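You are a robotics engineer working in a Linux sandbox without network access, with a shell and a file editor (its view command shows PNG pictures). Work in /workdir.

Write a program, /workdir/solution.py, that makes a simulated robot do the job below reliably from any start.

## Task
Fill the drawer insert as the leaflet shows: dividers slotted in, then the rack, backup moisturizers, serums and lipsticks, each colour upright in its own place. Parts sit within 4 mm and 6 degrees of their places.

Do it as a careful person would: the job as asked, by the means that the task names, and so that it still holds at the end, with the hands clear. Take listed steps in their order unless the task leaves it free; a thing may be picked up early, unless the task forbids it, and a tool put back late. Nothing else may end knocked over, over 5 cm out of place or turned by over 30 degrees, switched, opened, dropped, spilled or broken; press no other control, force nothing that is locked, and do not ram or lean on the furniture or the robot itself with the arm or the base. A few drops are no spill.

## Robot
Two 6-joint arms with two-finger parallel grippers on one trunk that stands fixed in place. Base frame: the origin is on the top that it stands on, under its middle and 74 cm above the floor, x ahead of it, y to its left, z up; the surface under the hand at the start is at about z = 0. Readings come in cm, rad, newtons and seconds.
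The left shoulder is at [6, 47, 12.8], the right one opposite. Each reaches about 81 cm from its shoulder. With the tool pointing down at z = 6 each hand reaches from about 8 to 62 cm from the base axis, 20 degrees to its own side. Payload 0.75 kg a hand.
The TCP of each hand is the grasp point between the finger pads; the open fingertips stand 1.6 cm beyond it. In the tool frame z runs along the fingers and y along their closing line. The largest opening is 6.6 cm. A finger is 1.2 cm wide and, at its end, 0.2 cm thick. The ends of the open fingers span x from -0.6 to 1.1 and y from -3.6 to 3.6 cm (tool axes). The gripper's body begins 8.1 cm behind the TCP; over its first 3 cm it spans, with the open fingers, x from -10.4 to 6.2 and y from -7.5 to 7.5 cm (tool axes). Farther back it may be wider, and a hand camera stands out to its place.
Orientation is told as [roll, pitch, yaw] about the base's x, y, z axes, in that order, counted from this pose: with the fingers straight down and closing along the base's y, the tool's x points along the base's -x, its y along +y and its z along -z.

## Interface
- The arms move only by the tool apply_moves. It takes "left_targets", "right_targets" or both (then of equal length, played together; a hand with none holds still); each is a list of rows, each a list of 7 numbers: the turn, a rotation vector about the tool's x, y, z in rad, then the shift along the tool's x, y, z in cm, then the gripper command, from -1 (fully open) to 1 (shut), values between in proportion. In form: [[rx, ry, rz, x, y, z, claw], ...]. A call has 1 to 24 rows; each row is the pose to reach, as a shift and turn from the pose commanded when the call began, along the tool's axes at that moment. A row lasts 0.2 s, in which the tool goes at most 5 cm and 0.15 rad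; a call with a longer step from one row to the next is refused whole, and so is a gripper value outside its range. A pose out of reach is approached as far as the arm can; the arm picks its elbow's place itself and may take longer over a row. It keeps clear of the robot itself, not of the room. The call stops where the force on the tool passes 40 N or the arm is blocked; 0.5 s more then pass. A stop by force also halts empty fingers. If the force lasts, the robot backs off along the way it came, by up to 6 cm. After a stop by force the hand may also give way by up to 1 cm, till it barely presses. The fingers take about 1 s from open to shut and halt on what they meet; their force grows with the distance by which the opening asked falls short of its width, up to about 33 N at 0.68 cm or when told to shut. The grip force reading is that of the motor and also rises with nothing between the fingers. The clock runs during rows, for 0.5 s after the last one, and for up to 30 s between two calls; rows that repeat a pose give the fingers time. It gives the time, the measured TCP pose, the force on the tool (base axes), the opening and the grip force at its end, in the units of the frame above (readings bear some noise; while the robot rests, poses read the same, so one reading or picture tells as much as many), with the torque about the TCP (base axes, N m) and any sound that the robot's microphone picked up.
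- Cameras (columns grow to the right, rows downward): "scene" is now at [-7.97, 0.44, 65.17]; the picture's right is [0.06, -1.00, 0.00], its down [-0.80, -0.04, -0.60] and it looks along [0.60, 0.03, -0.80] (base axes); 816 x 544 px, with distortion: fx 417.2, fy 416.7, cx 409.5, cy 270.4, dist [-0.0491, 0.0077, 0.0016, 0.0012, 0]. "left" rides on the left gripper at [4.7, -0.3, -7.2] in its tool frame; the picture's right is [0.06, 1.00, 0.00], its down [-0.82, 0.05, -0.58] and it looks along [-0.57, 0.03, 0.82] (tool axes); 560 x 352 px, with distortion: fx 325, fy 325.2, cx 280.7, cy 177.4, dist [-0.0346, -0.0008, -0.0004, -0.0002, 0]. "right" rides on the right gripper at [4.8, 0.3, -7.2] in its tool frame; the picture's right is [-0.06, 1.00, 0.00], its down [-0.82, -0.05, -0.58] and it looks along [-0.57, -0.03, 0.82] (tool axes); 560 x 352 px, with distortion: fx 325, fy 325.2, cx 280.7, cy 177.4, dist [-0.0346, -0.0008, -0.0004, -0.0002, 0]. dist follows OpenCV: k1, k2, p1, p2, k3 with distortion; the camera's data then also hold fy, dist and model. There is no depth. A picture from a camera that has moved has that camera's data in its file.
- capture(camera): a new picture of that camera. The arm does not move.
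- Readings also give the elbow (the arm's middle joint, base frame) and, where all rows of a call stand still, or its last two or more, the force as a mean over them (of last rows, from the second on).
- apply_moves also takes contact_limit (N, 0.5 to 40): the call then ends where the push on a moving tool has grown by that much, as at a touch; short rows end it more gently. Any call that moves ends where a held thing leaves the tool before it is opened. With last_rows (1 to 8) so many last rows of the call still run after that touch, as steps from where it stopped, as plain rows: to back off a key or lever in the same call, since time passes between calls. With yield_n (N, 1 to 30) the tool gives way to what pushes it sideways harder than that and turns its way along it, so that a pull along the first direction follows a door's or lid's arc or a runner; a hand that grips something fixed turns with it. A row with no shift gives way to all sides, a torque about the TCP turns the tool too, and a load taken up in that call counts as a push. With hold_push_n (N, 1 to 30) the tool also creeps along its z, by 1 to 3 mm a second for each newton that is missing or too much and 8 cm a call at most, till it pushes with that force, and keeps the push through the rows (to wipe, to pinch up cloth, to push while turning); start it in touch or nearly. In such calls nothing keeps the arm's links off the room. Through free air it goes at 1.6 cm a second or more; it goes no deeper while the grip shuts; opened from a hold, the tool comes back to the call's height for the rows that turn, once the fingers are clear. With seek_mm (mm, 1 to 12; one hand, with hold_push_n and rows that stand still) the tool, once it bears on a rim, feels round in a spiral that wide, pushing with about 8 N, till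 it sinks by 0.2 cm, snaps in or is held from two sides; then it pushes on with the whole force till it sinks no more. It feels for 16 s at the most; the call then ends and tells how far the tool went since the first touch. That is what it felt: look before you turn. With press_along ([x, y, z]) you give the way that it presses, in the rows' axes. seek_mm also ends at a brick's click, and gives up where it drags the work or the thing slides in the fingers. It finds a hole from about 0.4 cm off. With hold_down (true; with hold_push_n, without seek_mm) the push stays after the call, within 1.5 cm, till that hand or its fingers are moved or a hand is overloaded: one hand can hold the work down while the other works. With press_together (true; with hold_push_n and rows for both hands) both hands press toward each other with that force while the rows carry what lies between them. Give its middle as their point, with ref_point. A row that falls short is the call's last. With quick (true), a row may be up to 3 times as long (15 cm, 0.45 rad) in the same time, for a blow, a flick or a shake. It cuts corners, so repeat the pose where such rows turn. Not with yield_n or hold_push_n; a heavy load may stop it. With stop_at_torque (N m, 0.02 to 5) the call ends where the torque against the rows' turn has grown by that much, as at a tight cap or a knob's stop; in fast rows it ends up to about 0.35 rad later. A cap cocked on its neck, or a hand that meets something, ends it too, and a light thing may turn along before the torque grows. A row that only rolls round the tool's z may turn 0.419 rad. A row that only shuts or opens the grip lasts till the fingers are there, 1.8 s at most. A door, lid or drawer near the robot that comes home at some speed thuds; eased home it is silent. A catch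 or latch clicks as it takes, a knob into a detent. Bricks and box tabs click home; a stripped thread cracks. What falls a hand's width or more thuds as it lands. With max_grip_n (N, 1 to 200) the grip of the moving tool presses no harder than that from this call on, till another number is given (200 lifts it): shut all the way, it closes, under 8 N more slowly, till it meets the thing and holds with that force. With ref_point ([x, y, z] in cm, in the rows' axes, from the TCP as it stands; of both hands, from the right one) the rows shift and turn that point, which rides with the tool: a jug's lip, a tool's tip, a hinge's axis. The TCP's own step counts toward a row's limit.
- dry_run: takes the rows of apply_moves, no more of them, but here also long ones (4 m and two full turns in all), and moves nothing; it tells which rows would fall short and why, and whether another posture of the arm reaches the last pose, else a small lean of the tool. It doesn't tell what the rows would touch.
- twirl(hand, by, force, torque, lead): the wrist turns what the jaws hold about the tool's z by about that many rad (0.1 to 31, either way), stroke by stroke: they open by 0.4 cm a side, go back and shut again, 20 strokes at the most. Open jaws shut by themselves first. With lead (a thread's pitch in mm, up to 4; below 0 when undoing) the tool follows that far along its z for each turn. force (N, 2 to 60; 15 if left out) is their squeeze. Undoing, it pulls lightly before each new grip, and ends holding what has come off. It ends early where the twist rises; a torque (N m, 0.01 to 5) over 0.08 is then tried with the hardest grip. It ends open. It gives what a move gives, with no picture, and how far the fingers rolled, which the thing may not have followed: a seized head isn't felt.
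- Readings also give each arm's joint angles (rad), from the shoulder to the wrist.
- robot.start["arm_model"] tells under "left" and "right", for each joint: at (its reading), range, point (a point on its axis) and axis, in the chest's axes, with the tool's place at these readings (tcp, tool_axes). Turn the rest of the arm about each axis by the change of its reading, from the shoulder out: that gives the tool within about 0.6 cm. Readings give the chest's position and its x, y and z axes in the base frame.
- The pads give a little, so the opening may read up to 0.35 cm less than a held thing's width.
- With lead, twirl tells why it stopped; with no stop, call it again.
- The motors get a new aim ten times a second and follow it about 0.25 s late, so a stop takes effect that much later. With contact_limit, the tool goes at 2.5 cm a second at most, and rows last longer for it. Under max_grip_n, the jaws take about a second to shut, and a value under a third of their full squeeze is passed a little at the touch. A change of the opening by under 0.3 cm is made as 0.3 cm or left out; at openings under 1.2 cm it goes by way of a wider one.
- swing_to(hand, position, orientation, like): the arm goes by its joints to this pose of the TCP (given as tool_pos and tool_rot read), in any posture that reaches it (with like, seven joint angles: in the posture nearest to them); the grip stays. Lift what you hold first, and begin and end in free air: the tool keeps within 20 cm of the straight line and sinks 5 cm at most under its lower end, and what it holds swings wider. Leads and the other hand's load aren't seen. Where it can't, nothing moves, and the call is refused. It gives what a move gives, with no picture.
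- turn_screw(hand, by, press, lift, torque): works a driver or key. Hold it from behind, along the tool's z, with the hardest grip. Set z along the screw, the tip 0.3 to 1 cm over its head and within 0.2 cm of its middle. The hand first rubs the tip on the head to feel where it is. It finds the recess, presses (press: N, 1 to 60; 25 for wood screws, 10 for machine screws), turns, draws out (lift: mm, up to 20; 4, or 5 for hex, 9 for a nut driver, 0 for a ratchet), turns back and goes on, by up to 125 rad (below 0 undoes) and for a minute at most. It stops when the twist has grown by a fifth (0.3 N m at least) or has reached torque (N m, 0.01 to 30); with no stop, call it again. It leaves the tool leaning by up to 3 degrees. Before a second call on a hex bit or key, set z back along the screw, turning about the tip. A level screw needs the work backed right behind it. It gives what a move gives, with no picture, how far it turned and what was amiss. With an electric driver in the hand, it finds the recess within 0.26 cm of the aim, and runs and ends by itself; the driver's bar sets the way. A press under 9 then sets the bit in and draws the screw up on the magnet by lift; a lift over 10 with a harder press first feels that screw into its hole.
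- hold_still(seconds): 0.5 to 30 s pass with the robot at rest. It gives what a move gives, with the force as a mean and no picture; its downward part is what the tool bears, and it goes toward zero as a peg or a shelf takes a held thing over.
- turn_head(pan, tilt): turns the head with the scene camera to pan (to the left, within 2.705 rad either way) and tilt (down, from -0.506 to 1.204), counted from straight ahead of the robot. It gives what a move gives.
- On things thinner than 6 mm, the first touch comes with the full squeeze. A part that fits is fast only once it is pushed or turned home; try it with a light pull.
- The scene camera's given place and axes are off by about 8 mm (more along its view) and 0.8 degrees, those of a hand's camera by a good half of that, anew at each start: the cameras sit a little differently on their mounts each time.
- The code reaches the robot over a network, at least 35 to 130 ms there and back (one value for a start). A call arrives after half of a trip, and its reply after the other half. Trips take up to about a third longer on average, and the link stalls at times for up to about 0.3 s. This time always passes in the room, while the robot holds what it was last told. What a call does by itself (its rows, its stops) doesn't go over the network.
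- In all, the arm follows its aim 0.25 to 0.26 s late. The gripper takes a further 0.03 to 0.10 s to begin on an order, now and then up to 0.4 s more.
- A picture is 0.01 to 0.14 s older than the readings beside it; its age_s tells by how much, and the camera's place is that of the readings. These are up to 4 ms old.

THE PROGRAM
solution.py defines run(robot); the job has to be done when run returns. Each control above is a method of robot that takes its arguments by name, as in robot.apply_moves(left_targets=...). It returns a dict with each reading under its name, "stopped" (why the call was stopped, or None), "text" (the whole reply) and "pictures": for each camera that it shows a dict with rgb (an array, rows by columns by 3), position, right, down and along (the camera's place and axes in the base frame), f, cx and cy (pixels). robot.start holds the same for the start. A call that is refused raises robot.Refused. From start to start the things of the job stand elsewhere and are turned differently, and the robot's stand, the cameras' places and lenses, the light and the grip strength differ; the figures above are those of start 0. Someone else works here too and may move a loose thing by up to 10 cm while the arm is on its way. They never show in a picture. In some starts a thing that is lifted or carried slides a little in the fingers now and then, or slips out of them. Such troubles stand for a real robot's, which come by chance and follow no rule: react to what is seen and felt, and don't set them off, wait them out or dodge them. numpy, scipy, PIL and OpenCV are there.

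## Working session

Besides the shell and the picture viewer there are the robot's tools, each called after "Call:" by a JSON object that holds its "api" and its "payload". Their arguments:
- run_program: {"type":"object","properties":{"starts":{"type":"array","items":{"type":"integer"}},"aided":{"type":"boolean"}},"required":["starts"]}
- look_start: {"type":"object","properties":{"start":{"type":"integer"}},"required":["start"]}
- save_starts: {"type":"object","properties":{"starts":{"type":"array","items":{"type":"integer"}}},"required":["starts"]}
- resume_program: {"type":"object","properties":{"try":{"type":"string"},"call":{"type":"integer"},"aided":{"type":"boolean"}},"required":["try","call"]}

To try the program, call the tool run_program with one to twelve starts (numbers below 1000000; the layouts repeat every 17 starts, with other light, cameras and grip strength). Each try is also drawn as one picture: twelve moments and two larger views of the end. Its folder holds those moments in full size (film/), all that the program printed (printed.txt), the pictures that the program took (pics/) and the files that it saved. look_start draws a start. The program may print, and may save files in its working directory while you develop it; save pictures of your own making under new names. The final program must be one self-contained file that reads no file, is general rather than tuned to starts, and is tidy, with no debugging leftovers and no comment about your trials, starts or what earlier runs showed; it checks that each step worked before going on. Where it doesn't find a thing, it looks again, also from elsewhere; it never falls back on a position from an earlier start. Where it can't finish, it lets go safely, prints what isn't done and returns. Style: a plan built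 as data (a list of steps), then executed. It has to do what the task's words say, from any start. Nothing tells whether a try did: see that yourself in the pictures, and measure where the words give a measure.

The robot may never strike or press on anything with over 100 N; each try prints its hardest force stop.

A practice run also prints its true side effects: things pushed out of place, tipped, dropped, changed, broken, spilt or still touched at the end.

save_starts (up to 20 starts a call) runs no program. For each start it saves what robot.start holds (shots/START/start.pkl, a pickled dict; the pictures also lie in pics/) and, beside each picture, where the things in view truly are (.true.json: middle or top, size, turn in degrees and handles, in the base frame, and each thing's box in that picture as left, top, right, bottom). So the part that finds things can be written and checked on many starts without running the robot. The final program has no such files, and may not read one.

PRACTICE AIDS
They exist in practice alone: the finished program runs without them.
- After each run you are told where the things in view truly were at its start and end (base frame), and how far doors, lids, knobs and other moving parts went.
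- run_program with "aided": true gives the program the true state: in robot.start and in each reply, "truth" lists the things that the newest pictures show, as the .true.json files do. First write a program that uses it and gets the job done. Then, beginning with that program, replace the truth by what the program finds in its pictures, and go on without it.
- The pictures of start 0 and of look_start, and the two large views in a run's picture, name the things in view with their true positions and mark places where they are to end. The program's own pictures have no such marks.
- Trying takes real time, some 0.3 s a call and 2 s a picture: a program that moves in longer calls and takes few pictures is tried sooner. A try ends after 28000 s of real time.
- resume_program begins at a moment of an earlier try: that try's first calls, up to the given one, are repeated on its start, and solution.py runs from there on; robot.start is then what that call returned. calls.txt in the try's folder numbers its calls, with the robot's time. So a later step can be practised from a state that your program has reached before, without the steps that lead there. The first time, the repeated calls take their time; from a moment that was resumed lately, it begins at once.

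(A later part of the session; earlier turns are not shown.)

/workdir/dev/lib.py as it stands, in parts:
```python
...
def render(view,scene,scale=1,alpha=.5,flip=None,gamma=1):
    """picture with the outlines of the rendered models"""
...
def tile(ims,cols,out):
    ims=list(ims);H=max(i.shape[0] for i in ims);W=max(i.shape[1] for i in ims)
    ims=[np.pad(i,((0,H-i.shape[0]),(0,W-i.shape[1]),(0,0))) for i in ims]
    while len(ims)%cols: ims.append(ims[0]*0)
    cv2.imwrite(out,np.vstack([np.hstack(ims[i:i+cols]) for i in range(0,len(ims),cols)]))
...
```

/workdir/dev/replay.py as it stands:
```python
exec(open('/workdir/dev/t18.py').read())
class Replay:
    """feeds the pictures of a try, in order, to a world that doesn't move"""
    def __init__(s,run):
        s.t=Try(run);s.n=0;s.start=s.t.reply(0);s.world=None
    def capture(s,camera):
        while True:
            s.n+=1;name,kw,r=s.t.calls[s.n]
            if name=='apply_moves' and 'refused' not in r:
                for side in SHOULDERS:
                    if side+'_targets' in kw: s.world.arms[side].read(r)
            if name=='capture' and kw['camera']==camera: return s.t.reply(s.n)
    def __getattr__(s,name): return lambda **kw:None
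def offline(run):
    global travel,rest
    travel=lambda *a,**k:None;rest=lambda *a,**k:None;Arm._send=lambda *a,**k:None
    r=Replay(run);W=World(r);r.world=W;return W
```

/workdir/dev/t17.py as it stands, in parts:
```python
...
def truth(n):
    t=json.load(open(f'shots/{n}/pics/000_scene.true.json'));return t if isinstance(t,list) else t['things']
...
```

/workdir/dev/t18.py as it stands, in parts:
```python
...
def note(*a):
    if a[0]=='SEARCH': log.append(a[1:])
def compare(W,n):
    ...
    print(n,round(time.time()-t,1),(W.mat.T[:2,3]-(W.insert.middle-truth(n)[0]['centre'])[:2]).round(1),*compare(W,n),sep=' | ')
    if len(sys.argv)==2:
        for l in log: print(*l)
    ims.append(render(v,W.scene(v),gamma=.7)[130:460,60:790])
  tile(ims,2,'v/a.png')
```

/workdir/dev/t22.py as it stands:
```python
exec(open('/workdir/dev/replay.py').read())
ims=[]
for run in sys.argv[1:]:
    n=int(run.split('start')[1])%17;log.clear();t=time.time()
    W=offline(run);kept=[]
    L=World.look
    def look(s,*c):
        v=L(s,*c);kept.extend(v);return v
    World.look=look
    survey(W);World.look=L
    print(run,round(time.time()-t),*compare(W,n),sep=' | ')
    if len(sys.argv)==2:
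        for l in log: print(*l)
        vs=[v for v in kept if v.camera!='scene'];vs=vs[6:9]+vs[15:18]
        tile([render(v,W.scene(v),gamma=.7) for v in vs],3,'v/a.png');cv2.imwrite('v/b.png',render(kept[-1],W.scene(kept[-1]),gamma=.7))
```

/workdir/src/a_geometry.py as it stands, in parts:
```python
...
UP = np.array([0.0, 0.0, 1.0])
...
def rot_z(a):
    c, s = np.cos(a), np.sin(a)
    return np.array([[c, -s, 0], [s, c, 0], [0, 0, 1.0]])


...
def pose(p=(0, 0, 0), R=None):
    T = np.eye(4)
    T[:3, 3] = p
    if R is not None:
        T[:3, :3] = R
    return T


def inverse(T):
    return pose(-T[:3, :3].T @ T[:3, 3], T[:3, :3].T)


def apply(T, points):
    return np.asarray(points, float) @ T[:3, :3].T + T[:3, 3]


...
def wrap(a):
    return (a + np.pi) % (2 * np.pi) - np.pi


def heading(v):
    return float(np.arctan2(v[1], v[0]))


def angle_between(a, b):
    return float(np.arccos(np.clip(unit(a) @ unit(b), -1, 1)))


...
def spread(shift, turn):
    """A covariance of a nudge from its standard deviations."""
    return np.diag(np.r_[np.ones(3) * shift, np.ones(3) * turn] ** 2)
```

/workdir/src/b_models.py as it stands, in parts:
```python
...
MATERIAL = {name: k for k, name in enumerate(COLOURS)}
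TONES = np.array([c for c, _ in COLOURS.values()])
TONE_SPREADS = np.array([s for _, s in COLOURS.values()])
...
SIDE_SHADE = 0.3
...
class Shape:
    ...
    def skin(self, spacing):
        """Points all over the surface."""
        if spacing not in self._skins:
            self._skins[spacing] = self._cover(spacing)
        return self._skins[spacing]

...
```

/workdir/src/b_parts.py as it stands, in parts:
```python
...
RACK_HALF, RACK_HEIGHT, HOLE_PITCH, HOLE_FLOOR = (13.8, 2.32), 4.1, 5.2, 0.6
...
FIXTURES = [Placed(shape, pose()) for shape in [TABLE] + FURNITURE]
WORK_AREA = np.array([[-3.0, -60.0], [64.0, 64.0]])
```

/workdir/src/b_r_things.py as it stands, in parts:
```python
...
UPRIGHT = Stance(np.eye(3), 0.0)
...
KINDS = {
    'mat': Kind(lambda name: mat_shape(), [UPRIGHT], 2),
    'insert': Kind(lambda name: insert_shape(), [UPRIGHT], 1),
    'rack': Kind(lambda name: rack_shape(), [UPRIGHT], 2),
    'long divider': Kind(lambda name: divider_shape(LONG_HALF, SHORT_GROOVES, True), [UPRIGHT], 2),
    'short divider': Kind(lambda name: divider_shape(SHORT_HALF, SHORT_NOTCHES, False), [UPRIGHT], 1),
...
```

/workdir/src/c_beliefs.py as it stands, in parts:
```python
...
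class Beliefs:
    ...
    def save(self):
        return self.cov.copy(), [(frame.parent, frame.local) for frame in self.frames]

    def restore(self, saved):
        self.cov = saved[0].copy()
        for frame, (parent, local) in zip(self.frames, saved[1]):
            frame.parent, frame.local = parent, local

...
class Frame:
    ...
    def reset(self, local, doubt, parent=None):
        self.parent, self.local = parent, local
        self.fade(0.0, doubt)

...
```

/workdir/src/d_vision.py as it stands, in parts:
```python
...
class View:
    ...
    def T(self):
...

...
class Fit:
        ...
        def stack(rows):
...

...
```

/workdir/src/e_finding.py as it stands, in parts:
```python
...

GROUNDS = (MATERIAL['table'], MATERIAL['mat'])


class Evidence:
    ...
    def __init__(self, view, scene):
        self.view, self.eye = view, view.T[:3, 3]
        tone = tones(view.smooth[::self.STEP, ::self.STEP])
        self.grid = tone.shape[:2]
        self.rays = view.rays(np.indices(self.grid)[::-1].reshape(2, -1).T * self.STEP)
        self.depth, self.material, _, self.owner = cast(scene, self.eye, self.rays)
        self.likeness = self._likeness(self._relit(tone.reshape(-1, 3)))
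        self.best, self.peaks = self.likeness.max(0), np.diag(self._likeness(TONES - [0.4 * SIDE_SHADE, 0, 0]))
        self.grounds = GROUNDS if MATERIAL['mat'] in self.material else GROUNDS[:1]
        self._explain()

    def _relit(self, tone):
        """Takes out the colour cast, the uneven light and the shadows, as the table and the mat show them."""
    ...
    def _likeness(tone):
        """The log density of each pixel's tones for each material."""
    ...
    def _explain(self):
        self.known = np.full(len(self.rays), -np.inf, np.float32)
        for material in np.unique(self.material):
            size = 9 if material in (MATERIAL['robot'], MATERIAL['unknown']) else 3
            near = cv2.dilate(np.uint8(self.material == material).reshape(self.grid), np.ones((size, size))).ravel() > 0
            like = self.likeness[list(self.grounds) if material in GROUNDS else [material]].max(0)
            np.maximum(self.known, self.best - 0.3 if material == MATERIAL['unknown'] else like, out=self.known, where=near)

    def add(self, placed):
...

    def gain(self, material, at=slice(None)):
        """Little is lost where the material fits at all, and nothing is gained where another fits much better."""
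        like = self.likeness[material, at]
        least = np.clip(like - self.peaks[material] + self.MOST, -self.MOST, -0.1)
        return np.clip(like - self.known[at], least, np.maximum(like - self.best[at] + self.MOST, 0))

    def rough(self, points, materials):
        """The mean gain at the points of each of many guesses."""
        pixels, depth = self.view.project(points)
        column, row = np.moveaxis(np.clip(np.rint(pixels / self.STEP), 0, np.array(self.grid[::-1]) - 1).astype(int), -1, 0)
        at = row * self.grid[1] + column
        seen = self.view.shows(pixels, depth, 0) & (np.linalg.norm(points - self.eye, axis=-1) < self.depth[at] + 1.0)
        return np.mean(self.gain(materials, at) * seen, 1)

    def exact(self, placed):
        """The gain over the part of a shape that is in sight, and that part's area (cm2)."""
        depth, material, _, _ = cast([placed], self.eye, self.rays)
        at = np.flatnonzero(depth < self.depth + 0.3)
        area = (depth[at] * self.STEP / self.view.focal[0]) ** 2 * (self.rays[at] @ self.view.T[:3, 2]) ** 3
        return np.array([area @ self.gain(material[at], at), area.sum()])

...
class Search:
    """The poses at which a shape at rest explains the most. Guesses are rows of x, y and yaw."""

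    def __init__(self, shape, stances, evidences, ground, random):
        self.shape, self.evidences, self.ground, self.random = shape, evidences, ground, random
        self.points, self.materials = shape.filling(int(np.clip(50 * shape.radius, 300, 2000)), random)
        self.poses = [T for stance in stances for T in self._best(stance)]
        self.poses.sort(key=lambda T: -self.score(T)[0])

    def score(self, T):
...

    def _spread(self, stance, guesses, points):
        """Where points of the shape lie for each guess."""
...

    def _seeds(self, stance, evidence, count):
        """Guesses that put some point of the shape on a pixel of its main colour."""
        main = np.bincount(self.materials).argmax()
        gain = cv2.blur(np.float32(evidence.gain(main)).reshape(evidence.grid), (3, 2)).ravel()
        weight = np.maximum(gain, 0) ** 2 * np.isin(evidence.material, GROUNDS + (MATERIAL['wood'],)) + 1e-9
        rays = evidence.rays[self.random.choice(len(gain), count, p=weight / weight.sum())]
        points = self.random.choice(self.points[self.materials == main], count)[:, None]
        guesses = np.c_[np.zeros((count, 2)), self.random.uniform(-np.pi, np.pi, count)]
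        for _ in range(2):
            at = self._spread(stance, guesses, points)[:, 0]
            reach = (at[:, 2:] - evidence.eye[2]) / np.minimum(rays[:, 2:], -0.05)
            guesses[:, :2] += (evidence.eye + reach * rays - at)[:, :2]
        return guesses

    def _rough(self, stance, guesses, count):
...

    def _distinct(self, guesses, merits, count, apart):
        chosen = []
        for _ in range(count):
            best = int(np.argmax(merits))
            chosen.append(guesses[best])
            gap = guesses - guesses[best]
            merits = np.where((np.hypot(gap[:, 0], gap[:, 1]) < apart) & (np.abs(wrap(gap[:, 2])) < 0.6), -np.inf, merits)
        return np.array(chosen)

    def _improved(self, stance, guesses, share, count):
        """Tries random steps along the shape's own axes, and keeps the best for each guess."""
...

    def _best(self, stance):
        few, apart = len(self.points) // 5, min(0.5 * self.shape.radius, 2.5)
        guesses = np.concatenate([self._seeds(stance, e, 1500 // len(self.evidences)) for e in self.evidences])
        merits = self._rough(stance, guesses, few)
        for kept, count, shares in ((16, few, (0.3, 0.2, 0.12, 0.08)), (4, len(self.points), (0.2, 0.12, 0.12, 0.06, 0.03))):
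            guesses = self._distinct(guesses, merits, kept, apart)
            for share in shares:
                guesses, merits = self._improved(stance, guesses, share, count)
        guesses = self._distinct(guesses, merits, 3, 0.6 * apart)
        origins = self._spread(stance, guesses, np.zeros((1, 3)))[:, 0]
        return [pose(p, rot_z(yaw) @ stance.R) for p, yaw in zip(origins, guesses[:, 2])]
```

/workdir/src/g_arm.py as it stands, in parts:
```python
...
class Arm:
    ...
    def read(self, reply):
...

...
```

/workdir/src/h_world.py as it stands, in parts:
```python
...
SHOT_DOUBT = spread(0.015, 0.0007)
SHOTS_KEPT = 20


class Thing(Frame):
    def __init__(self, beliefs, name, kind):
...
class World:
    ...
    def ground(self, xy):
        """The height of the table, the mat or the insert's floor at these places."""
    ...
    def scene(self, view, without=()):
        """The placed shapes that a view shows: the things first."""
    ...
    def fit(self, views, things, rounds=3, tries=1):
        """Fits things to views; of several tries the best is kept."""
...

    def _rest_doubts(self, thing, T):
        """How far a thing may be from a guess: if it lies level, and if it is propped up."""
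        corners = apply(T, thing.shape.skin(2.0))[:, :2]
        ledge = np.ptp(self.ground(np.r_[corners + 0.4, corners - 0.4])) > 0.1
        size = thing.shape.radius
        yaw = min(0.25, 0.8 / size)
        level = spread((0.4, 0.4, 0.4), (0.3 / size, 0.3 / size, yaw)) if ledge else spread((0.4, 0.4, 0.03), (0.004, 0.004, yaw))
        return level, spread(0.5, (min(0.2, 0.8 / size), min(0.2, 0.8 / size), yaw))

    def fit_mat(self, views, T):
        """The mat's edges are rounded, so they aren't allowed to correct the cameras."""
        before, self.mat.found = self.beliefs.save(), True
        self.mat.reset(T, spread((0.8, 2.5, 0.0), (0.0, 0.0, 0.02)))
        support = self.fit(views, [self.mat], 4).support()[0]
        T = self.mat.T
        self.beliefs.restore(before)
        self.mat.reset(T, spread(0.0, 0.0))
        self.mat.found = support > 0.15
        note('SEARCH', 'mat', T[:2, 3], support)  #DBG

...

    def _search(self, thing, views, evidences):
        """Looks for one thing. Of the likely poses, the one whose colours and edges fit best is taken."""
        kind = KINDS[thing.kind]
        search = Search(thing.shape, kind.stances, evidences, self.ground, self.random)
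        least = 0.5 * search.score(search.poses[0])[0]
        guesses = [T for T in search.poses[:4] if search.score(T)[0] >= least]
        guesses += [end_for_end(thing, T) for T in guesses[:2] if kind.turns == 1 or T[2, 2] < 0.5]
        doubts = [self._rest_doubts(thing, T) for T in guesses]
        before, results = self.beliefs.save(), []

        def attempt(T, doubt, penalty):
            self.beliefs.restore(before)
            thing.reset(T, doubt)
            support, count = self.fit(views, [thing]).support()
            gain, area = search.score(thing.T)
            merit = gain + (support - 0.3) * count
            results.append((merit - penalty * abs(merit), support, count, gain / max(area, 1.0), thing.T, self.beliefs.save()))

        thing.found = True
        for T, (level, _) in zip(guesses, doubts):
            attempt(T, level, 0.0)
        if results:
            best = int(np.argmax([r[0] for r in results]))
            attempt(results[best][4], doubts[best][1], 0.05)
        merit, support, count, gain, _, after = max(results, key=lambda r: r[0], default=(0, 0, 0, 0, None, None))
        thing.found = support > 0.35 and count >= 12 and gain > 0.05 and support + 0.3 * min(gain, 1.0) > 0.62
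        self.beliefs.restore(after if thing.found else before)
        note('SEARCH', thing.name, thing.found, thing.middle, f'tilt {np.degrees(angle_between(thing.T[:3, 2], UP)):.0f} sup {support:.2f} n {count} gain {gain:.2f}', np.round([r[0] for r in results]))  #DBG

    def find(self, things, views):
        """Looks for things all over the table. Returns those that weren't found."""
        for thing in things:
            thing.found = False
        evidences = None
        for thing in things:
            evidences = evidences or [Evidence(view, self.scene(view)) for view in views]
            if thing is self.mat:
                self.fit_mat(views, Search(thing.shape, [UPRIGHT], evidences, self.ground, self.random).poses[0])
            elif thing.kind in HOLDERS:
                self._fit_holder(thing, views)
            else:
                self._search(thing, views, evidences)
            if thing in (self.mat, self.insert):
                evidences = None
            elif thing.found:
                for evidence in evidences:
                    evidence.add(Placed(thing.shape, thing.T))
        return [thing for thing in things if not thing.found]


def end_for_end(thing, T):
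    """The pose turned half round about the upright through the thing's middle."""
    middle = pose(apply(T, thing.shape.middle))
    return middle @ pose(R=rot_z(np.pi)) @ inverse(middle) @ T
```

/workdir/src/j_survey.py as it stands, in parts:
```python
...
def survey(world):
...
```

View /workdir/v/a.png

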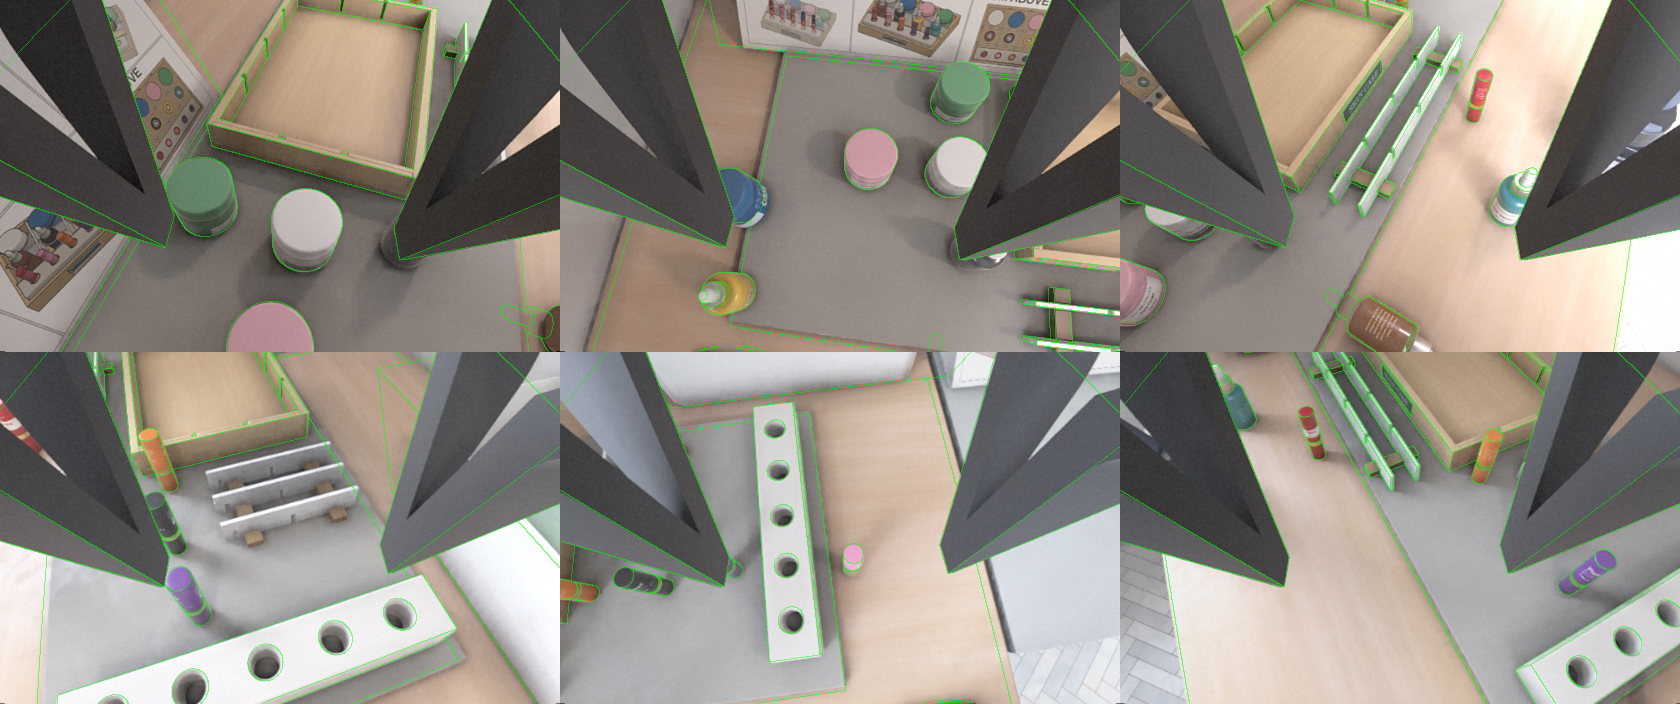

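```bash
cd /workdir; cat > dev/t23.py <<'E'
exec(open('/workdir/dev/replay.py').read())
run,mat=sys.argv[1],sys.argv[2];stop=sys.argv[3]
W=offline(run);S0=World._search
def S(s,thing,views,ev):
    if thing.name==stop:
        ims=[]
        for e in [ev[int(k)] for k in sys.argv[4:]]:
            g=e.gain(MATERIAL[mat]).reshape(e.grid);im=np.clip(np.stack([-g,g*0,g],-1)*100,0,255).astype(np.uint8)
            im=cv2.resize(im,None,fx=2,fy=2,interpolation=cv2.INTER_NEAREST);ims+=[im[::-1,::-1] if im.shape[1]<600 else im,render(e.view,s.scene(e.view))]
        tile(ims,2,'v/a.png');sys.exit()
    if thing.kind==s.things[stop].kind or thing.kind in('insert','rack','jar','long divider'): S0(s,thing,views,ev)
World._search=S
survey(W)
E
export OMP_NUM_THREADS=1; rm -f v/a.png; python3 dev/t23.py 008_start10 divider 'short divider 1' 3 6
```

```text
(no output)
```

View /workdir/v/a.png

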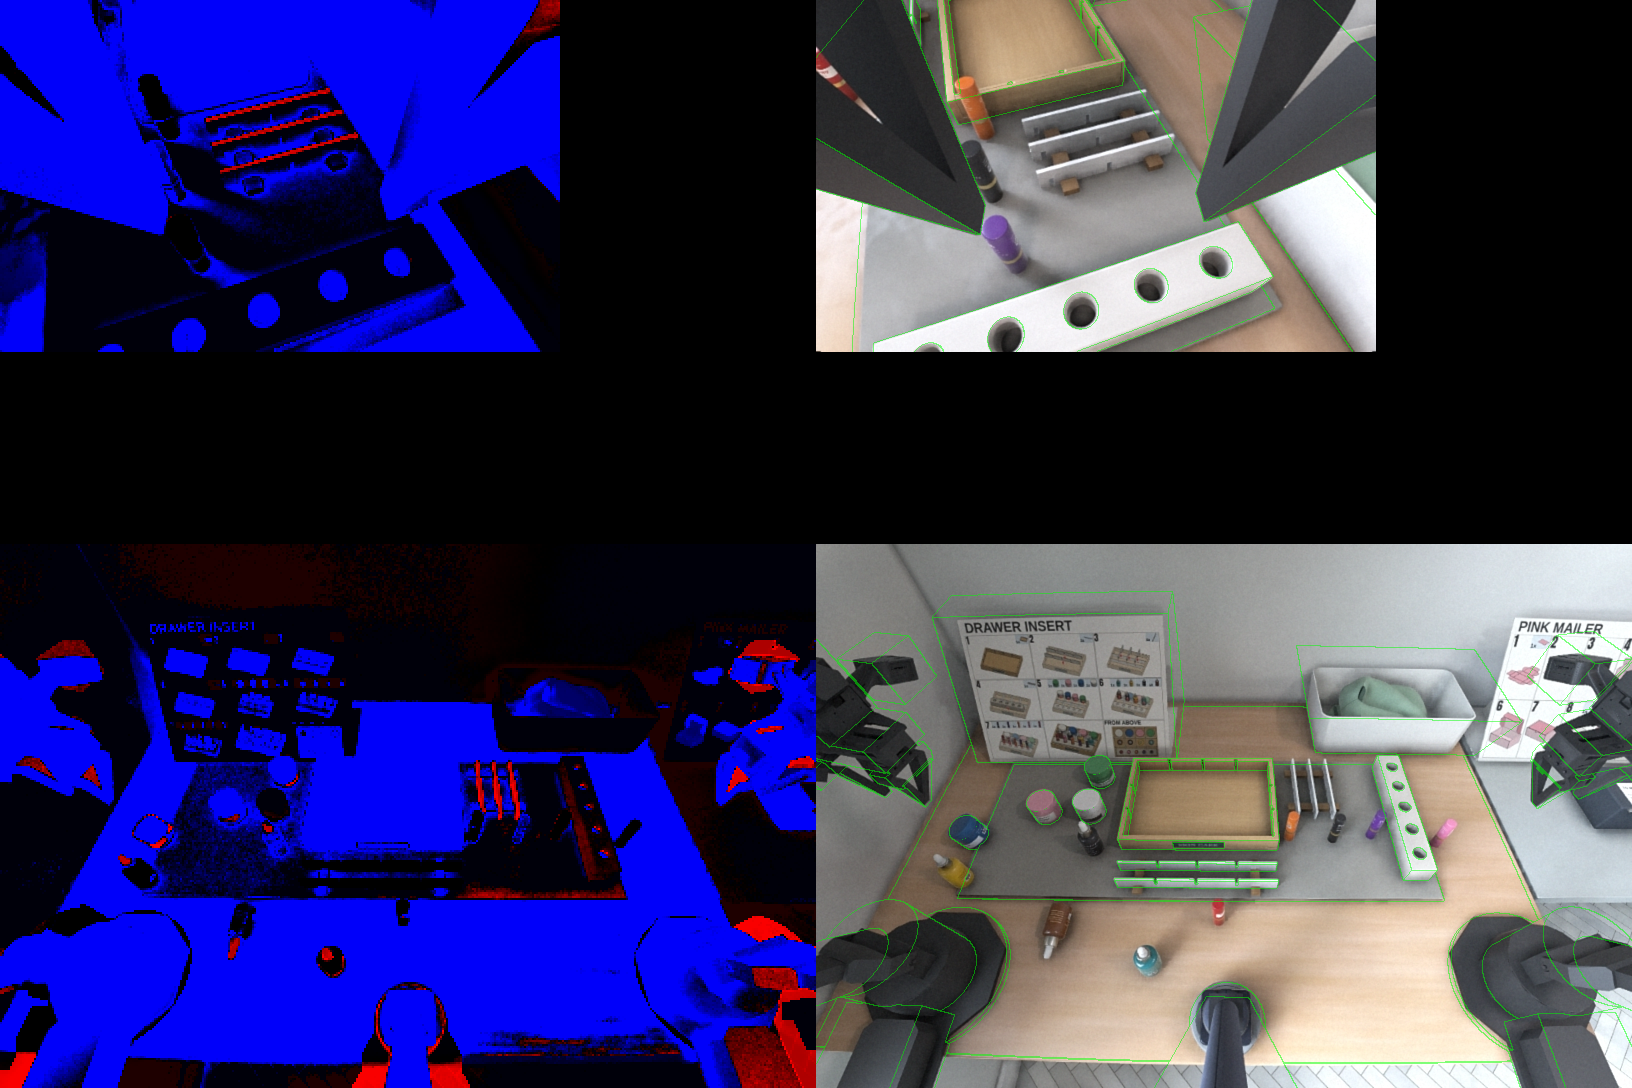

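```bash
cd /workdir; python3 - <<'E'
p='src/e_finding.py';s=open(p).read()
s=s.replace('''        self.likeness = self._likeness(self._relit(tone.reshape(-1, 3)))
        self.best, self.peaks = self.likeness.max(0), np.diag(self._likeness(TONES - [0.4 * SIDE_SHADE, 0, 0]))
''','''        self.tone = self._relit(tone.reshape(-1, 3))
        self.likeness = self._likeness(self.tone)
        self.best, self._gains = self.likeness.max(0), {}
''')
s=s.replace('''            np.maximum(self.known, self.best - 0.3 if material == MATERIAL['unknown'] else like, out=self.known, where=near)
''','''            if material not in GROUNDS:
                like = np.where((like > self.best - self.MOST) | (material == MATERIAL['unknown']), self.best, like)
            np.maximum(self.known, like, out=self.known, where=near)
        self._gains = {}
''')
old=s[s.index("    def gain(self"):s.index("    def rough(self")]
new='''    def gain(self, material):
        """Little is lost where it may be the material in the shade, and nothing gained where another fits much better."""
        if material not in self._gains:
            like, miss = self.likeness[material], self.tone - TONES[material]
            shade = np.clip(-miss[:, 0], 0, DEEPEST_SHADE)
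            miss += np.outer(shade, [1, 0.4 * TONES[material, 1], 0.4 * TONES[material, 2]])
            least = np.clip(0.5 * (3 - np.sum((miss / TONE_SPREADS[material]) ** 2, 1)), -self.MOST, -0.1)
            self._gains[material] = np.float32(np.clip(like - self.known, least, np.maximum(like - self.best + self.MOST, 0)))
        return self._gains[material]

    def _gain_at(self, materials, at):
        gain = np.zeros(at.shape, np.float32)
        for material in np.unique(materials):
            gain[..., materials == material] = self.gain(material)[at[..., materials == material]]
        return gain

'''
s=s.replace(old,new)
s=s.replace("np.mean(self.gain(materials, at) * seen, 1)","np.mean(self._gain_at(materials, at) * seen, 1)")
s=s.replace("area @ self.gain(material[at], at)","area @ self._gain_at(material[at], at)")
s=s.replace("GROUNDS = (MATERIAL['table'], MATERIAL['mat'])\n","GROUNDS = (MATERIAL['table'], MATERIAL['mat'])\nDEEPEST_SHADE = 0.8\n")
s=s.replace("def __init__(self, shape, stances, evidences, ground, random):\n        self.shape, self.evidences, self.ground, self.random = shape, evidences, ground, random\n",
"def __init__(self, shape, kind, evidences, ground, random):\n        self.shape, self.kind, self.evidences, self.ground, self.random = shape, kind, evidences, ground, random\n")
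s=s.replace("        self.poses = [T for stance in stances for T in self._best(stance)]","        self.main = np.bincount(self.materials).argmax()\n        self.poses = [T for stance in kind.stances for T in self._best(stance)]")
s=s.replace("        main = np.bincount(self.materials).argmax()\n        gain = cv2.blur(np.float32(evidence.gain(main)).reshape","        gain = cv2.blur(evidence.gain(self.main).reshape")
s=s.replace("self.points[self.materials == main]","self.points[self.materials == self.main]")
s=s.replace('''    def _distinct(self, guesses, merits, count, apart):
        chosen = []
''','''    def _distinct(self, stance, guesses, merits, count, apart):
        chosen, turns = [], self.kind.turns if stance is UPRIGHT else 1
''')
s=s.replace("(np.abs(wrap(gap[:, 2])) < 0.6)","(np.abs(wrap(gap[:, 2] * turns)) < 0.6)")
old=s[s.index("    def _best(self"):]
new='''    def _reversed(self, stance, guesses):
        """The guesses turned end for end about the middle of the main colour."""
        middle = self.points[self.materials == self.main].mean(0, keepdims=True)
        turned = guesses + [0, 0, np.pi]
        turned[:, :2] += (self._spread(stance, guesses, middle) - self._spread(stance, turned, middle))[:, 0, :2]
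        return turned

    def _best(self, stance):
        few, apart = len(self.points) // 5, min(0.5 * self.shape.radius, 2.5)
        guesses = np.concatenate([self._seeds(stance, e, 1500 // len(self.evidences)) for e in self.evidences])
        merits = self._rough(stance, guesses, few)
        for kept, count, shares in ((16, few, (0.3, 0.2, 0.12, 0.08)), (3, len(self.points), (0.2, 0.12, 0.12, 0.06, 0.03))):
            guesses = self._distinct(stance, guesses, merits, kept, apart)
            if count > few and stance is not UPRIGHT:
                guesses = np.r_[guesses, self._reversed(stance, guesses)]
            for share in shares:
                guesses, merits = self._improved(stance, guesses, share, count)
        guesses = self._distinct(stance, guesses, merits, 3, 0.6 * apart)
        if stance is UPRIGHT and self.kind.turns == 1:
            guesses = np.r_[guesses, self._reversed(stance, guesses[:2])]
        origins = self._spread(stance, guesses, np.zeros((1, 3)))[:, 0]
        return [pose(p, rot_z(yaw) @ stance.R) for p, yaw in zip(origins, guesses[:, 2])]
'''
s=s.replace(old,new)
s=s.replace("            best = int(np.argmax(merits))\n            chosen.append(guesses[best])\n","            best = int(np.argmax(merits))\n            if chosen and merits[best] == -np.inf:\n                break\n            chosen.append(guesses[best])\n")
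open(p,'w').write(s)
p='src/h_world.py';s=open(p).read()
s=s.replace("Search(thing.shape, kind.stances, evidences","Search(thing.shape, kind, evidences").replace("Search(thing.shape, [UPRIGHT], evidences","Search(thing.shape, KINDS['mat'], evidences")
s=s.replace("        guesses += [end_for_end(thing, T) for T in guesses[:2] if kind.turns == 1 or T[2, 2] < 0.5]\n","").replace("search.poses[:4]","search.poses[:5]")
s=s[:s.index("\n\ndef end_for_end")]
open(p,'w').write(s)
E
export OMP_NUM_THREADS=1; rm -f v/a.png; (python3 dev/t22.py 008_start8 008_start10 008_start11 > /tmp/o1 2>&1 &  python3 dev/t22.py 008_start0 008_start14 008_start16; wait; cat /tmp/o1)
```

```text
008_start0 | 35 | insert off [ 0.  0. -0.] tilt 0/0 yaw 180 | short divider off [ 0.1 -0.   0. ] tilt 0/0 yaw -180 | brown serum MISSING
008_start14 | 35 | rack off [-0.3  5.   0.4] tilt 4/3 yaw 0
008_start16 | 34 | short divider off [ 0.2 -0.2  0. ] tilt 9/0 yaw -180
008_start8 | 36 | insert off [ 0.   0.  -0.1] tilt 0/0 yaw -180
008_start10 | 34 | insert off [ 0.   0.  -0.1] tilt 0/0 yaw -180 | short divider MISSING | blue jar off [-0.1  0.2 -0.4] tilt 7/21 yaw 0 | brown serum off [ 3.6 -0.3 -0.4] tilt 98/90 yaw 0 | short holder MISSING
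008_start11 | 34
```

```bash
cd /workdir; export OMP_NUM_THREADS=1; rm -f v/a.png; python3 dev/t23.py 008_start14 rack 'rack' 4 6; cp v/a.png v/c.png;  python3 dev/t23.py 008_start10 'brown serum' 'brown serum' 2 6; python3 -c "
import cv2,numpy as np
a=cv2.imread('v/c.png');b=cv2.imread('v/a.png')
f=lambda a:np.hstack([a[:352,:560],a[:352,816:816+560]])
g=lambda a,x:np.hstack([a[544+150:544+502,x:x+280],a[544+150:544+502,816+x:816+x+280]])
cv2.imwrite('v/a.png',np.vstack([np.hstack([f(a),g(a,480)]),np.hstack([f(b),g(b,100)])]))"
```

```text
(no output)
```

View /workdir/v/a.png

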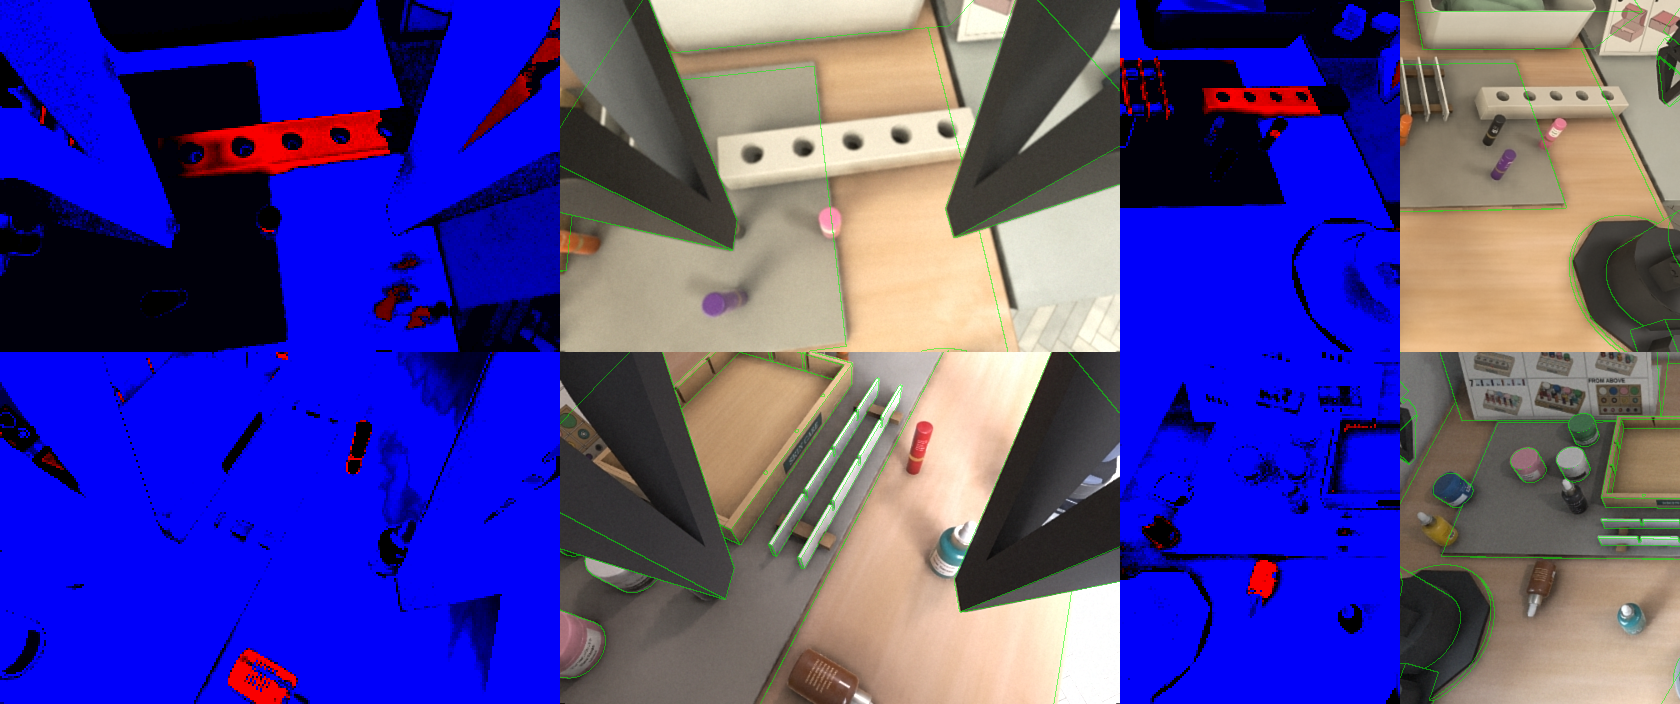

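```bash
cd /workdir; python3 - <<'E'
p='src/e_finding.py';s=open(p).read()
old=s[s.index("    def _reversed(self"):]
new='''    def twins(self, T):
        """Poses that are easily taken for this one: turned end for end, or moved on by one hole."""
        if MATERIAL['hole'] in self.materials:
            return [T @ pose((s * HOLE_PITCH, 0, 0)) for s in (1, -1)]
        if T[2, 2] < 0.5:
            pivot = pose(apply(T, (0, 0, self.points[self.materials == self.main, 2].max() / 2)))
            return [pivot @ pose(R=rot_z(np.pi)) @ inverse(pivot) @ T]
        return [T @ pose(R=rot_z(np.pi))] if self.kind.turns == 1 else []

    def _best(self, stance):
        few, apart = len(self.points) // 5, min(0.5 * self.shape.radius, 2.5)
        guesses = np.concatenate([self._seeds(stance, e, 1500 // len(self.evidences)) for e in self.evidences])
        merits = self._rough(stance, guesses, few)
        for kept, count, shares in ((16, few, (0.3, 0.2, 0.12, 0.08)), (4, len(self.points), (0.2, 0.12, 0.12, 0.06, 0.03))):
            guesses = self._distinct(stance, guesses, merits, kept, apart)
            for share in shares:
                guesses, merits = self._improved(stance, guesses, share, count)
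        guesses = self._distinct(stance, guesses, merits, 3, 0.6 * apart)
        origins = self._spread(stance, guesses, np.zeros((1, 3)))[:, 0]
        return [pose(p, rot_z(yaw) @ stance.R) for p, yaw in zip(origins, guesses[:, 2])]
'''
s=s.replace(old,new)
open(p,'w').write(s)
p='src/h_world.py';s=open(p).read()
old=s[s.index("    def _search(self"):s.index("    def find(self")]
new='''    def _search(self, thing, views, evidences):
        """Looks for one thing. Of the likely poses, the one whose colours and edges fit best is taken."""
        search = Search(thing.shape, KINDS[thing.kind], evidences, self.ground, self.random)
        before, results = self.beliefs.save(), []

        def attempt(T, propped=False):
            self.beliefs.restore(before)
            thing.reset(T, self._rest_doubt(thing, T, propped))
            support, count = self.fit(views, [thing]).support()
            gain, area = search.score(thing.T)
            merit = gain + (support - 0.3) * count
            note('ATTEMPT', thing.name, apply(T, thing.shape.middle), thing.middle, thing.T[2, 2], heading(thing.T[:3, 0] + thing.T[:3, 2]), support, count, gain)  #DBG
            results.append(Match(merit - 0.04 * propped * abs(merit), support, count, gain / max(area, 1.0), thing.T, self.beliefs.save()))
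            results.sort(key=lambda match: -match.merit)

        thing.found, least = True, 0.5 * search.score(search.poses[0])[0]
        for T in search.poses[:1] + [T for T in search.poses[1:4] if search.score(T)[0] >= least]:
            attempt(T)
        for T in search.twins(results[0].T):
            attempt(T)
        attempt(results[0].T, propped=True)
        best = results[0]
        thing.found = best.count >= 12 and best.gain > 0.05 and best.support + 0.25 * min(best.gain, 1.0) > 0.62
        self.beliefs.restore(best.beliefs if thing.found else before)
        note('SEARCH', thing.name, thing.found, thing.middle, f'tilt {np.degrees(angle_between(thing.T[:3, 2], UP)):.0f} sup {best.support:.2f} n {best.count} gain {best.gain:.2f}', np.round([r[0] for r in results]))  #DBG

'''
s=s.replace(old,new)
old=s[s.index("    def _rest_doubts"):s.index("    def fit_mat")]
new='''    def _rest_doubt(self, thing, T, propped):
        """How far a thing may be from a guess: if it lies level, or if it is propped up."""
        corners, size = apply(T, thing.shape.skin(2.0))[:, :2], thing.shape.radius
        yaw = min(0.25, 0.8 / size)
        if propped:
            return spread(0.5, (min(0.25, 0.8 / size), min(0.25, 0.8 / size), yaw))
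        if np.ptp(self.ground(np.r_[corners + 0.4, corners - 0.4])) > 0.1:
            return spread(0.4, (0.4 / size, 0.4 / size, yaw))
        return spread((0.4, 0.4, 0.03), (0.004, 0.004, yaw))

'''
s=s.replace(old,new)
s=s.replace("SHOTS_KEPT = 20\n","SHOTS_KEPT = 20\n\nMatch = namedtuple('Match', 'merit support count gain T beliefs')\n")
open(p,'w').write(s)
p='src/b_parts.py';s=open(p).read()
s=s.replace("[[-3.0, -60.0], [64.0, 64.0]]","[[-3.0, -68.0], [64.0, 66.0]]")
open(p,'w').write(s)
E
sed -i "s/if a\[0\]=='SEARCH': log/if a[0] in('SEARCH','ATTEMPT'): log/" dev/t18.py
python3 - <<'E'
p='/workdir/dev/t22.py';s=open(p).read()
s=s.replace("    if len(sys.argv)==2:\n        for l in log: print(*l)\n","    open(f'/tmp/log_{run}','w').write(''.join(' '.join(str(round(x,2) if isinstance(x,float) else x) for x in l)+'\\n' for l in log))\n    if len(sys.argv)==2:\n")
open(p,'w').write(s)
E
export OMP_NUM_THREADS=1; rm -f v/a.png; (python3 dev/t22.py 008_start8 008_start10 008_start11 > /tmp/o1 2>&1 &  python3 dev/t22.py 008_start0 008_start14 008_start16; wait; cat /tmp/o1); grep -h "insert True" /tmp/log_008*; grep -h "brown s" /tmp/log_008_start{0,10}
```

```text
008_start0 | 37 | short divider MISSING | short holder MISSING
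008_start14 | 36 | short divider off [ 0.2  0.  -0.1] tilt 1/0 yaw 180 | short divider off [ 0.2  3.5 -0.1] tilt 1/0 yaw 180 | rack off [ 0.  -4.5  0.3] tilt 3/3 yaw 0 | short holder MISSING
008_start16 | 37 | short divider off [ 0.2 -0.1 -0. ] tilt 6/0 yaw 0
008_start8 | 37 | short divider off [ 0.  -0.1 -0. ] tilt 0/0 yaw 180
008_start10 | 37 | short divider MISSING | blue jar off [-0.1  0.2 -0.3] tilt 7/21 yaw 0 | short holder MISSING
008_start11 | 37 | black serum MISSING
insert True [39.961  6.238  2.786] tilt 0 sup 0.76 n 386 gain 1.69 [1139. 1091. 1088.  567.  560.]
insert True [40.761  6.011  2.93 ] tilt 1 sup 0.79 n 361 gain 1.68 [1131. 1116. 1095.  958.  669.]
insert True [35.804  4.127  2.789] tilt 0 sup 0.62 n 399 gain 1.50 [990. 959. 959. 958.]
insert True [40.843  4.52   2.644] tilt 1 sup 0.77 n 352 gain 1.83 [1200. 1183. 1177. 1155.  599.]
insert True [40.931  4.934  3.2  ] tilt 1 sup 0.76 n 398 gain 1.50 [1027.  974.  963.  897.  525.]
insert True [41.594  4.409  2.785] tilt 1 sup 0.75 n 318 gain 1.60 [1055. 1037. 1032. 1022.  522.]
brown serum [16.101 30.782  1.79 ] [16.181 30.807  1.948] 0.01 -0.07 0.36 115 19.66
brown serum [12.918 31.023  1.948] [12.397 30.961  1.943] 0.01 3.12 0.79 63 41.89
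brown serum [12.397 30.961  1.943] [12.331 30.928  1.945] 0.06 3.13 0.77 63 43.0
brown serum True [12.397 30.961  1.943] tilt 89 sup 0.79 n 63 gain 1.43 [72. 70. 26.]
brown serum [16.646 28.814  1.79 ] [16.74  28.733  1.662] 0.01 -0.05 0.37 155 56.14
brown serum [14.188 28.748  1.79 ] [13.065 28.9    1.763] 0.05 3.1 0.74 89 68.34
brown serum [16.328 28.776  1.763] [16.583 28.702  1.779] 0.05 -0.07 0.36 152 53.36
brown serum [13.065 28.9    1.763] [12.981 28.914  1.74 ] 0.07 3.1 0.73 90 67.37
brown serum True [13.065 28.9    1.763] tilt 87 sup 0.74 n 89 gain 1.46 [107. 102.  67.  63.]
```

```bash
cd /workdir; grep -h "rack" /tmp/log_008_start14; grep -h "short d" /tmp/log_008_start{10,14,8} | cut -c15-;  grep -h "black se" /tmp/log_008_start{11,10}; python3 -c "
exec(open('dev/t17.py').read().split('if __name')[0]);print(truth(14)[14],truth(11)[11])"
```

```text
rack [ 39.094 -39.405   2.075] [ 38.78  -39.48    2.723] 1.0 -1.56 0.53 577 261.38
rack [ 38.971 -44.67    2.454] [ 39.119 -45.767   2.724] 1.0 -1.57 0.57 492 264.76
rack [ 38.59  -34.291   2.992] [ 38.424 -34.273   3.082] 1.0 -1.57 0.5 591 226.9
rack [ 39.119 -45.767   2.724] [ 39.01  -46.521   2.552] 1.0 -1.56 0.63 462 260.03
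rack True [ 39.119 -45.767   2.724] tilt 4 sup 0.57 n 492 gain 0.88 [399. 396. 392. 346.]
1 [ 24.233 -16.013   2.3  ] [ 22.689 -14.995   2.241] 0.99 -2.11 0.09 217 16.59
1 [ 22.689 -14.995   2.241] [ 21.868 -14.824   1.949] 0.99 1.22 0.11 280 7.89
1 [ 22.689 -14.995   2.241] [ 21.944 -14.295   2.174] 0.96 -2.37 0.13 250 -7.82
1 False [0.  0.  1.4] tilt 0 sup 0.09 n 217 gain 0.25 [-29. -45. -53.]
2 [ 24.383 -15.79    2.3  ] [ 23.711 -15.477   1.832] 1.0 0.97 0.06 273 31.3
2 [ 24.759 -12.95    2.3  ] [ 26.527 -12.421   2.332] 0.99 -0.57 0.26 282 33.52
2 [ 26.527 -12.421   2.332] [ 26.768 -12.235   2.328] 0.99 2.44 0.25 284 34.11
2 [ 26.527 -12.421   2.332] [ 26.816 -11.678   0.9  ] 0.94 -0.28 0.31 238 5.9
2 False [0.  0.  1.4] tilt 0 sup 0.26 n 282 gain 0.35 [ 23.  19.   8. -34.]
3 [ 26.252 -13.584   2.3  ] [ 26.773 -11.929   1.4  ] 0.99 2.51 0.23 257 21.0
3 [ 26.773 -11.929   1.4  ] [ 26.987 -11.683   1.372] 0.99 -0.52 0.26 235 13.28
3 [ 26.987 -11.683   1.372] [ 27.845 -11.624   0.252] 0.95 -0.2 0.33 169 -1.84
3 False [0.  0.  1.4] tilt 0 sup 0.26 n 235 gain 0.17 [4. 4. 3.]
1 [ 43.276 -17.631   2.3  ] [ 43.356 -17.576   2.268] 1.0 -0.01 0.68 142 17.02
1 [ 44.021 -20.992   2.3  ] [ 43.687 -20.955   1.698] 1.0 -3.13 0.72 115 13.48
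1 [ 44.045 -13.871   2.3  ] [ 43.612 -13.866   1.912] 1.0 -3.14 0.74 136 11.48
1 [ 43.612 -13.866   1.912] [ 43.481 -13.884   1.911] 1.0 -0.02 0.72 136 11.75
1 [ 43.612 -13.866   1.912] [ 43.402 -13.965   1.945] 1.0 3.09 0.73 135 12.98
1 True [ 43.612 -13.866   1.912] tilt 1 sup 0.74 n 136 gain 0.26 [72. 71. 69. 69. 61.]
2 [ 43.707 -21.173   2.3  ] [ 43.385 -21.085   2.269] 1.0 -0.0 0.71 150 19.78
2 [ 43.428 -20.946   2.3  ] [ 43.602 -21.064   2.266] 1.0 3.14 0.69 147 19.01
2 [ 38.56 -28.25   2.3 ] [ 38.245 -29.122   2.301] 1.0 -0.55 0.21 307 8.07
2 [ 43.385 -21.085   2.269] [ 43.591 -21.069   2.237] 1.0 3.14 0.69 110 18.78
2 [ 43.385 -21.085   2.269] [ 43.356 -21.107   1.905] 1.0 0.06 0.71 120 16.65
2 True [ 43.385 -21.085   2.269] tilt 0 sup 0.71 n 150 gain 0.49 [ 81.  77.  64.  61. -19.]
3 [ 42.715 -31.361   2.3  ] [ 42.266 -31.479   2.304] 1.0 2.33 0.22 295 14.97
3 [ 38.564 -27.957   2.3  ] [ 37.789 -28.291   2.296] 1.0 -0.52 0.21 292 11.81
3 [ 41.207 -24.242   2.3  ] [ 42.165 -24.285   2.299] 1.0 -1.6 0.23 220 8.65
3 [ 42.165 -24.285   2.299] [ 42.734 -24.209   2.304] 1.0 1.42 0.27 256 8.68
3 [ 42.734 -24.209   2.304] [ 42.612 -23.635   2.457] 0.92 1.85 0.23 235 3.06
3 False [0.  0.  1.4] tilt 0 sup 0.27 n 256 gain 0.17 [ -0.  -6.  -9. -13. -14.]
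1 [ 43.972 -21.227   2.3  ] [ 43.588 -21.184   2.298] 1.0 3.14 0.67 147 25.57
1 [ 43.506 -17.871   2.3  ] [ 43.306 -17.764   2.304] 1.0 -0.01 0.66 149 24.63
1 [ 43.522 -21.513   2.3  ] [ 43.408 -21.209   2.298] 1.0 -0.01 0.7 142 24.91
1 [ 43.408 -21.209   2.298] [ 43.493 -21.187   2.297] 1.0 3.14 0.69 144 25.49
1 [ 43.493 -21.187   2.297] [ 43.525 -21.158   2.264] 1.0 -3.13 0.71 133 25.01
1 True [ 43.493 -21.187   2.297] tilt 0 sup 0.69 n 144 gain 0.63 [82. 82. 81. 78. 77.]
2 [ 43.196 -17.875   2.3  ] [ 43.288 -17.758   2.317] 1.0 -0.01 0.68 147 24.36
2 [ 42.727 -14.37    2.3  ] [ 43.276 -14.241   2.322] 1.0 -0.01 0.73 172 23.12
2 [ 42.904 -14.125   2.3  ] [ 43.308 -14.233   2.317] 1.0 3.13 0.71 171 23.07
2 [ 43.276 -14.241   2.322] [ 43.318 -14.246   2.336] 1.0 3.13 0.72 170 23.51
2 [ 43.276 -14.241   2.322] [ 43.321 -14.258   2.402] 1.0 0.01 0.75 176 23.3
2 True [ 43.321 -14.258   2.402] tilt 2 sup 0.75 n 176 gain 0.52 [98. 98. 96. 94. 80.]
3 [ 43.666 -17.887   2.3  ] [ 43.321 -17.738   2.318] 1.0 -0.01 0.69 148 24.54
3 [ 43.199 -17.701   2.3  ] [ 43.389 -17.751   2.32 ] 1.0 3.13 0.66 148 25.16
3 [ 43.321 -17.738   2.318] [ 43.357 -17.753   2.335] 1.0 3.13 0.68 145 24.96
3 [ 43.321 -17.738   2.318] [ 43.267 -17.841   2.445] 1.0 0.04 0.69 157 22.69
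3 True [ 43.321 -17.738   2.318] tilt 0 sup 0.69 n 148 gain 0.60 [83. 80. 80. 79.]
black serum [29.226 25.316  5.435] [29.595 25.467  5.435] 1.0 -1.64 0.61 141 0.69
black serum [29.595 25.467  5.435] [29.698 25.591  5.376] 1.0 -1.67 0.65 139 0.09
black serum False [0.    0.    4.535] tilt 0 sup 0.65 n 139 gain 0.00 [47. 45.]
black serum [29.403 25.431  5.435] [29.64  25.612  5.431] 1.0 -2.14 0.66 98 21.4
black serum [29.64  25.612  5.431] [29.684 25.697  5.43 ] 1.0 -2.13 0.74 90 21.9
black serum True [29.684 25.697  5.43 ] tilt 4 sup 0.74 n 90 gain 0.74 [59. 57.]
{'name': 'lipstick rack', 'centre': [39.2, -41.4, 2.9], 'size': [27.7, 4.7, 4.2], 'yaw': 92.0, 'tilt': 3, 'foot_top_z': [0.0, 5.7], 'box': [564, 248, 694, 281]} {'name': 'face serum', 'centre': [29.5, 25.4, 5.4], 'size': [3.7, 3.7, 9.0], 'yaw': -83.0, 'tilt': 0, 'foot_top_z': [0.9, 9.9], 'box': [273, 228, 302, 268]}
```

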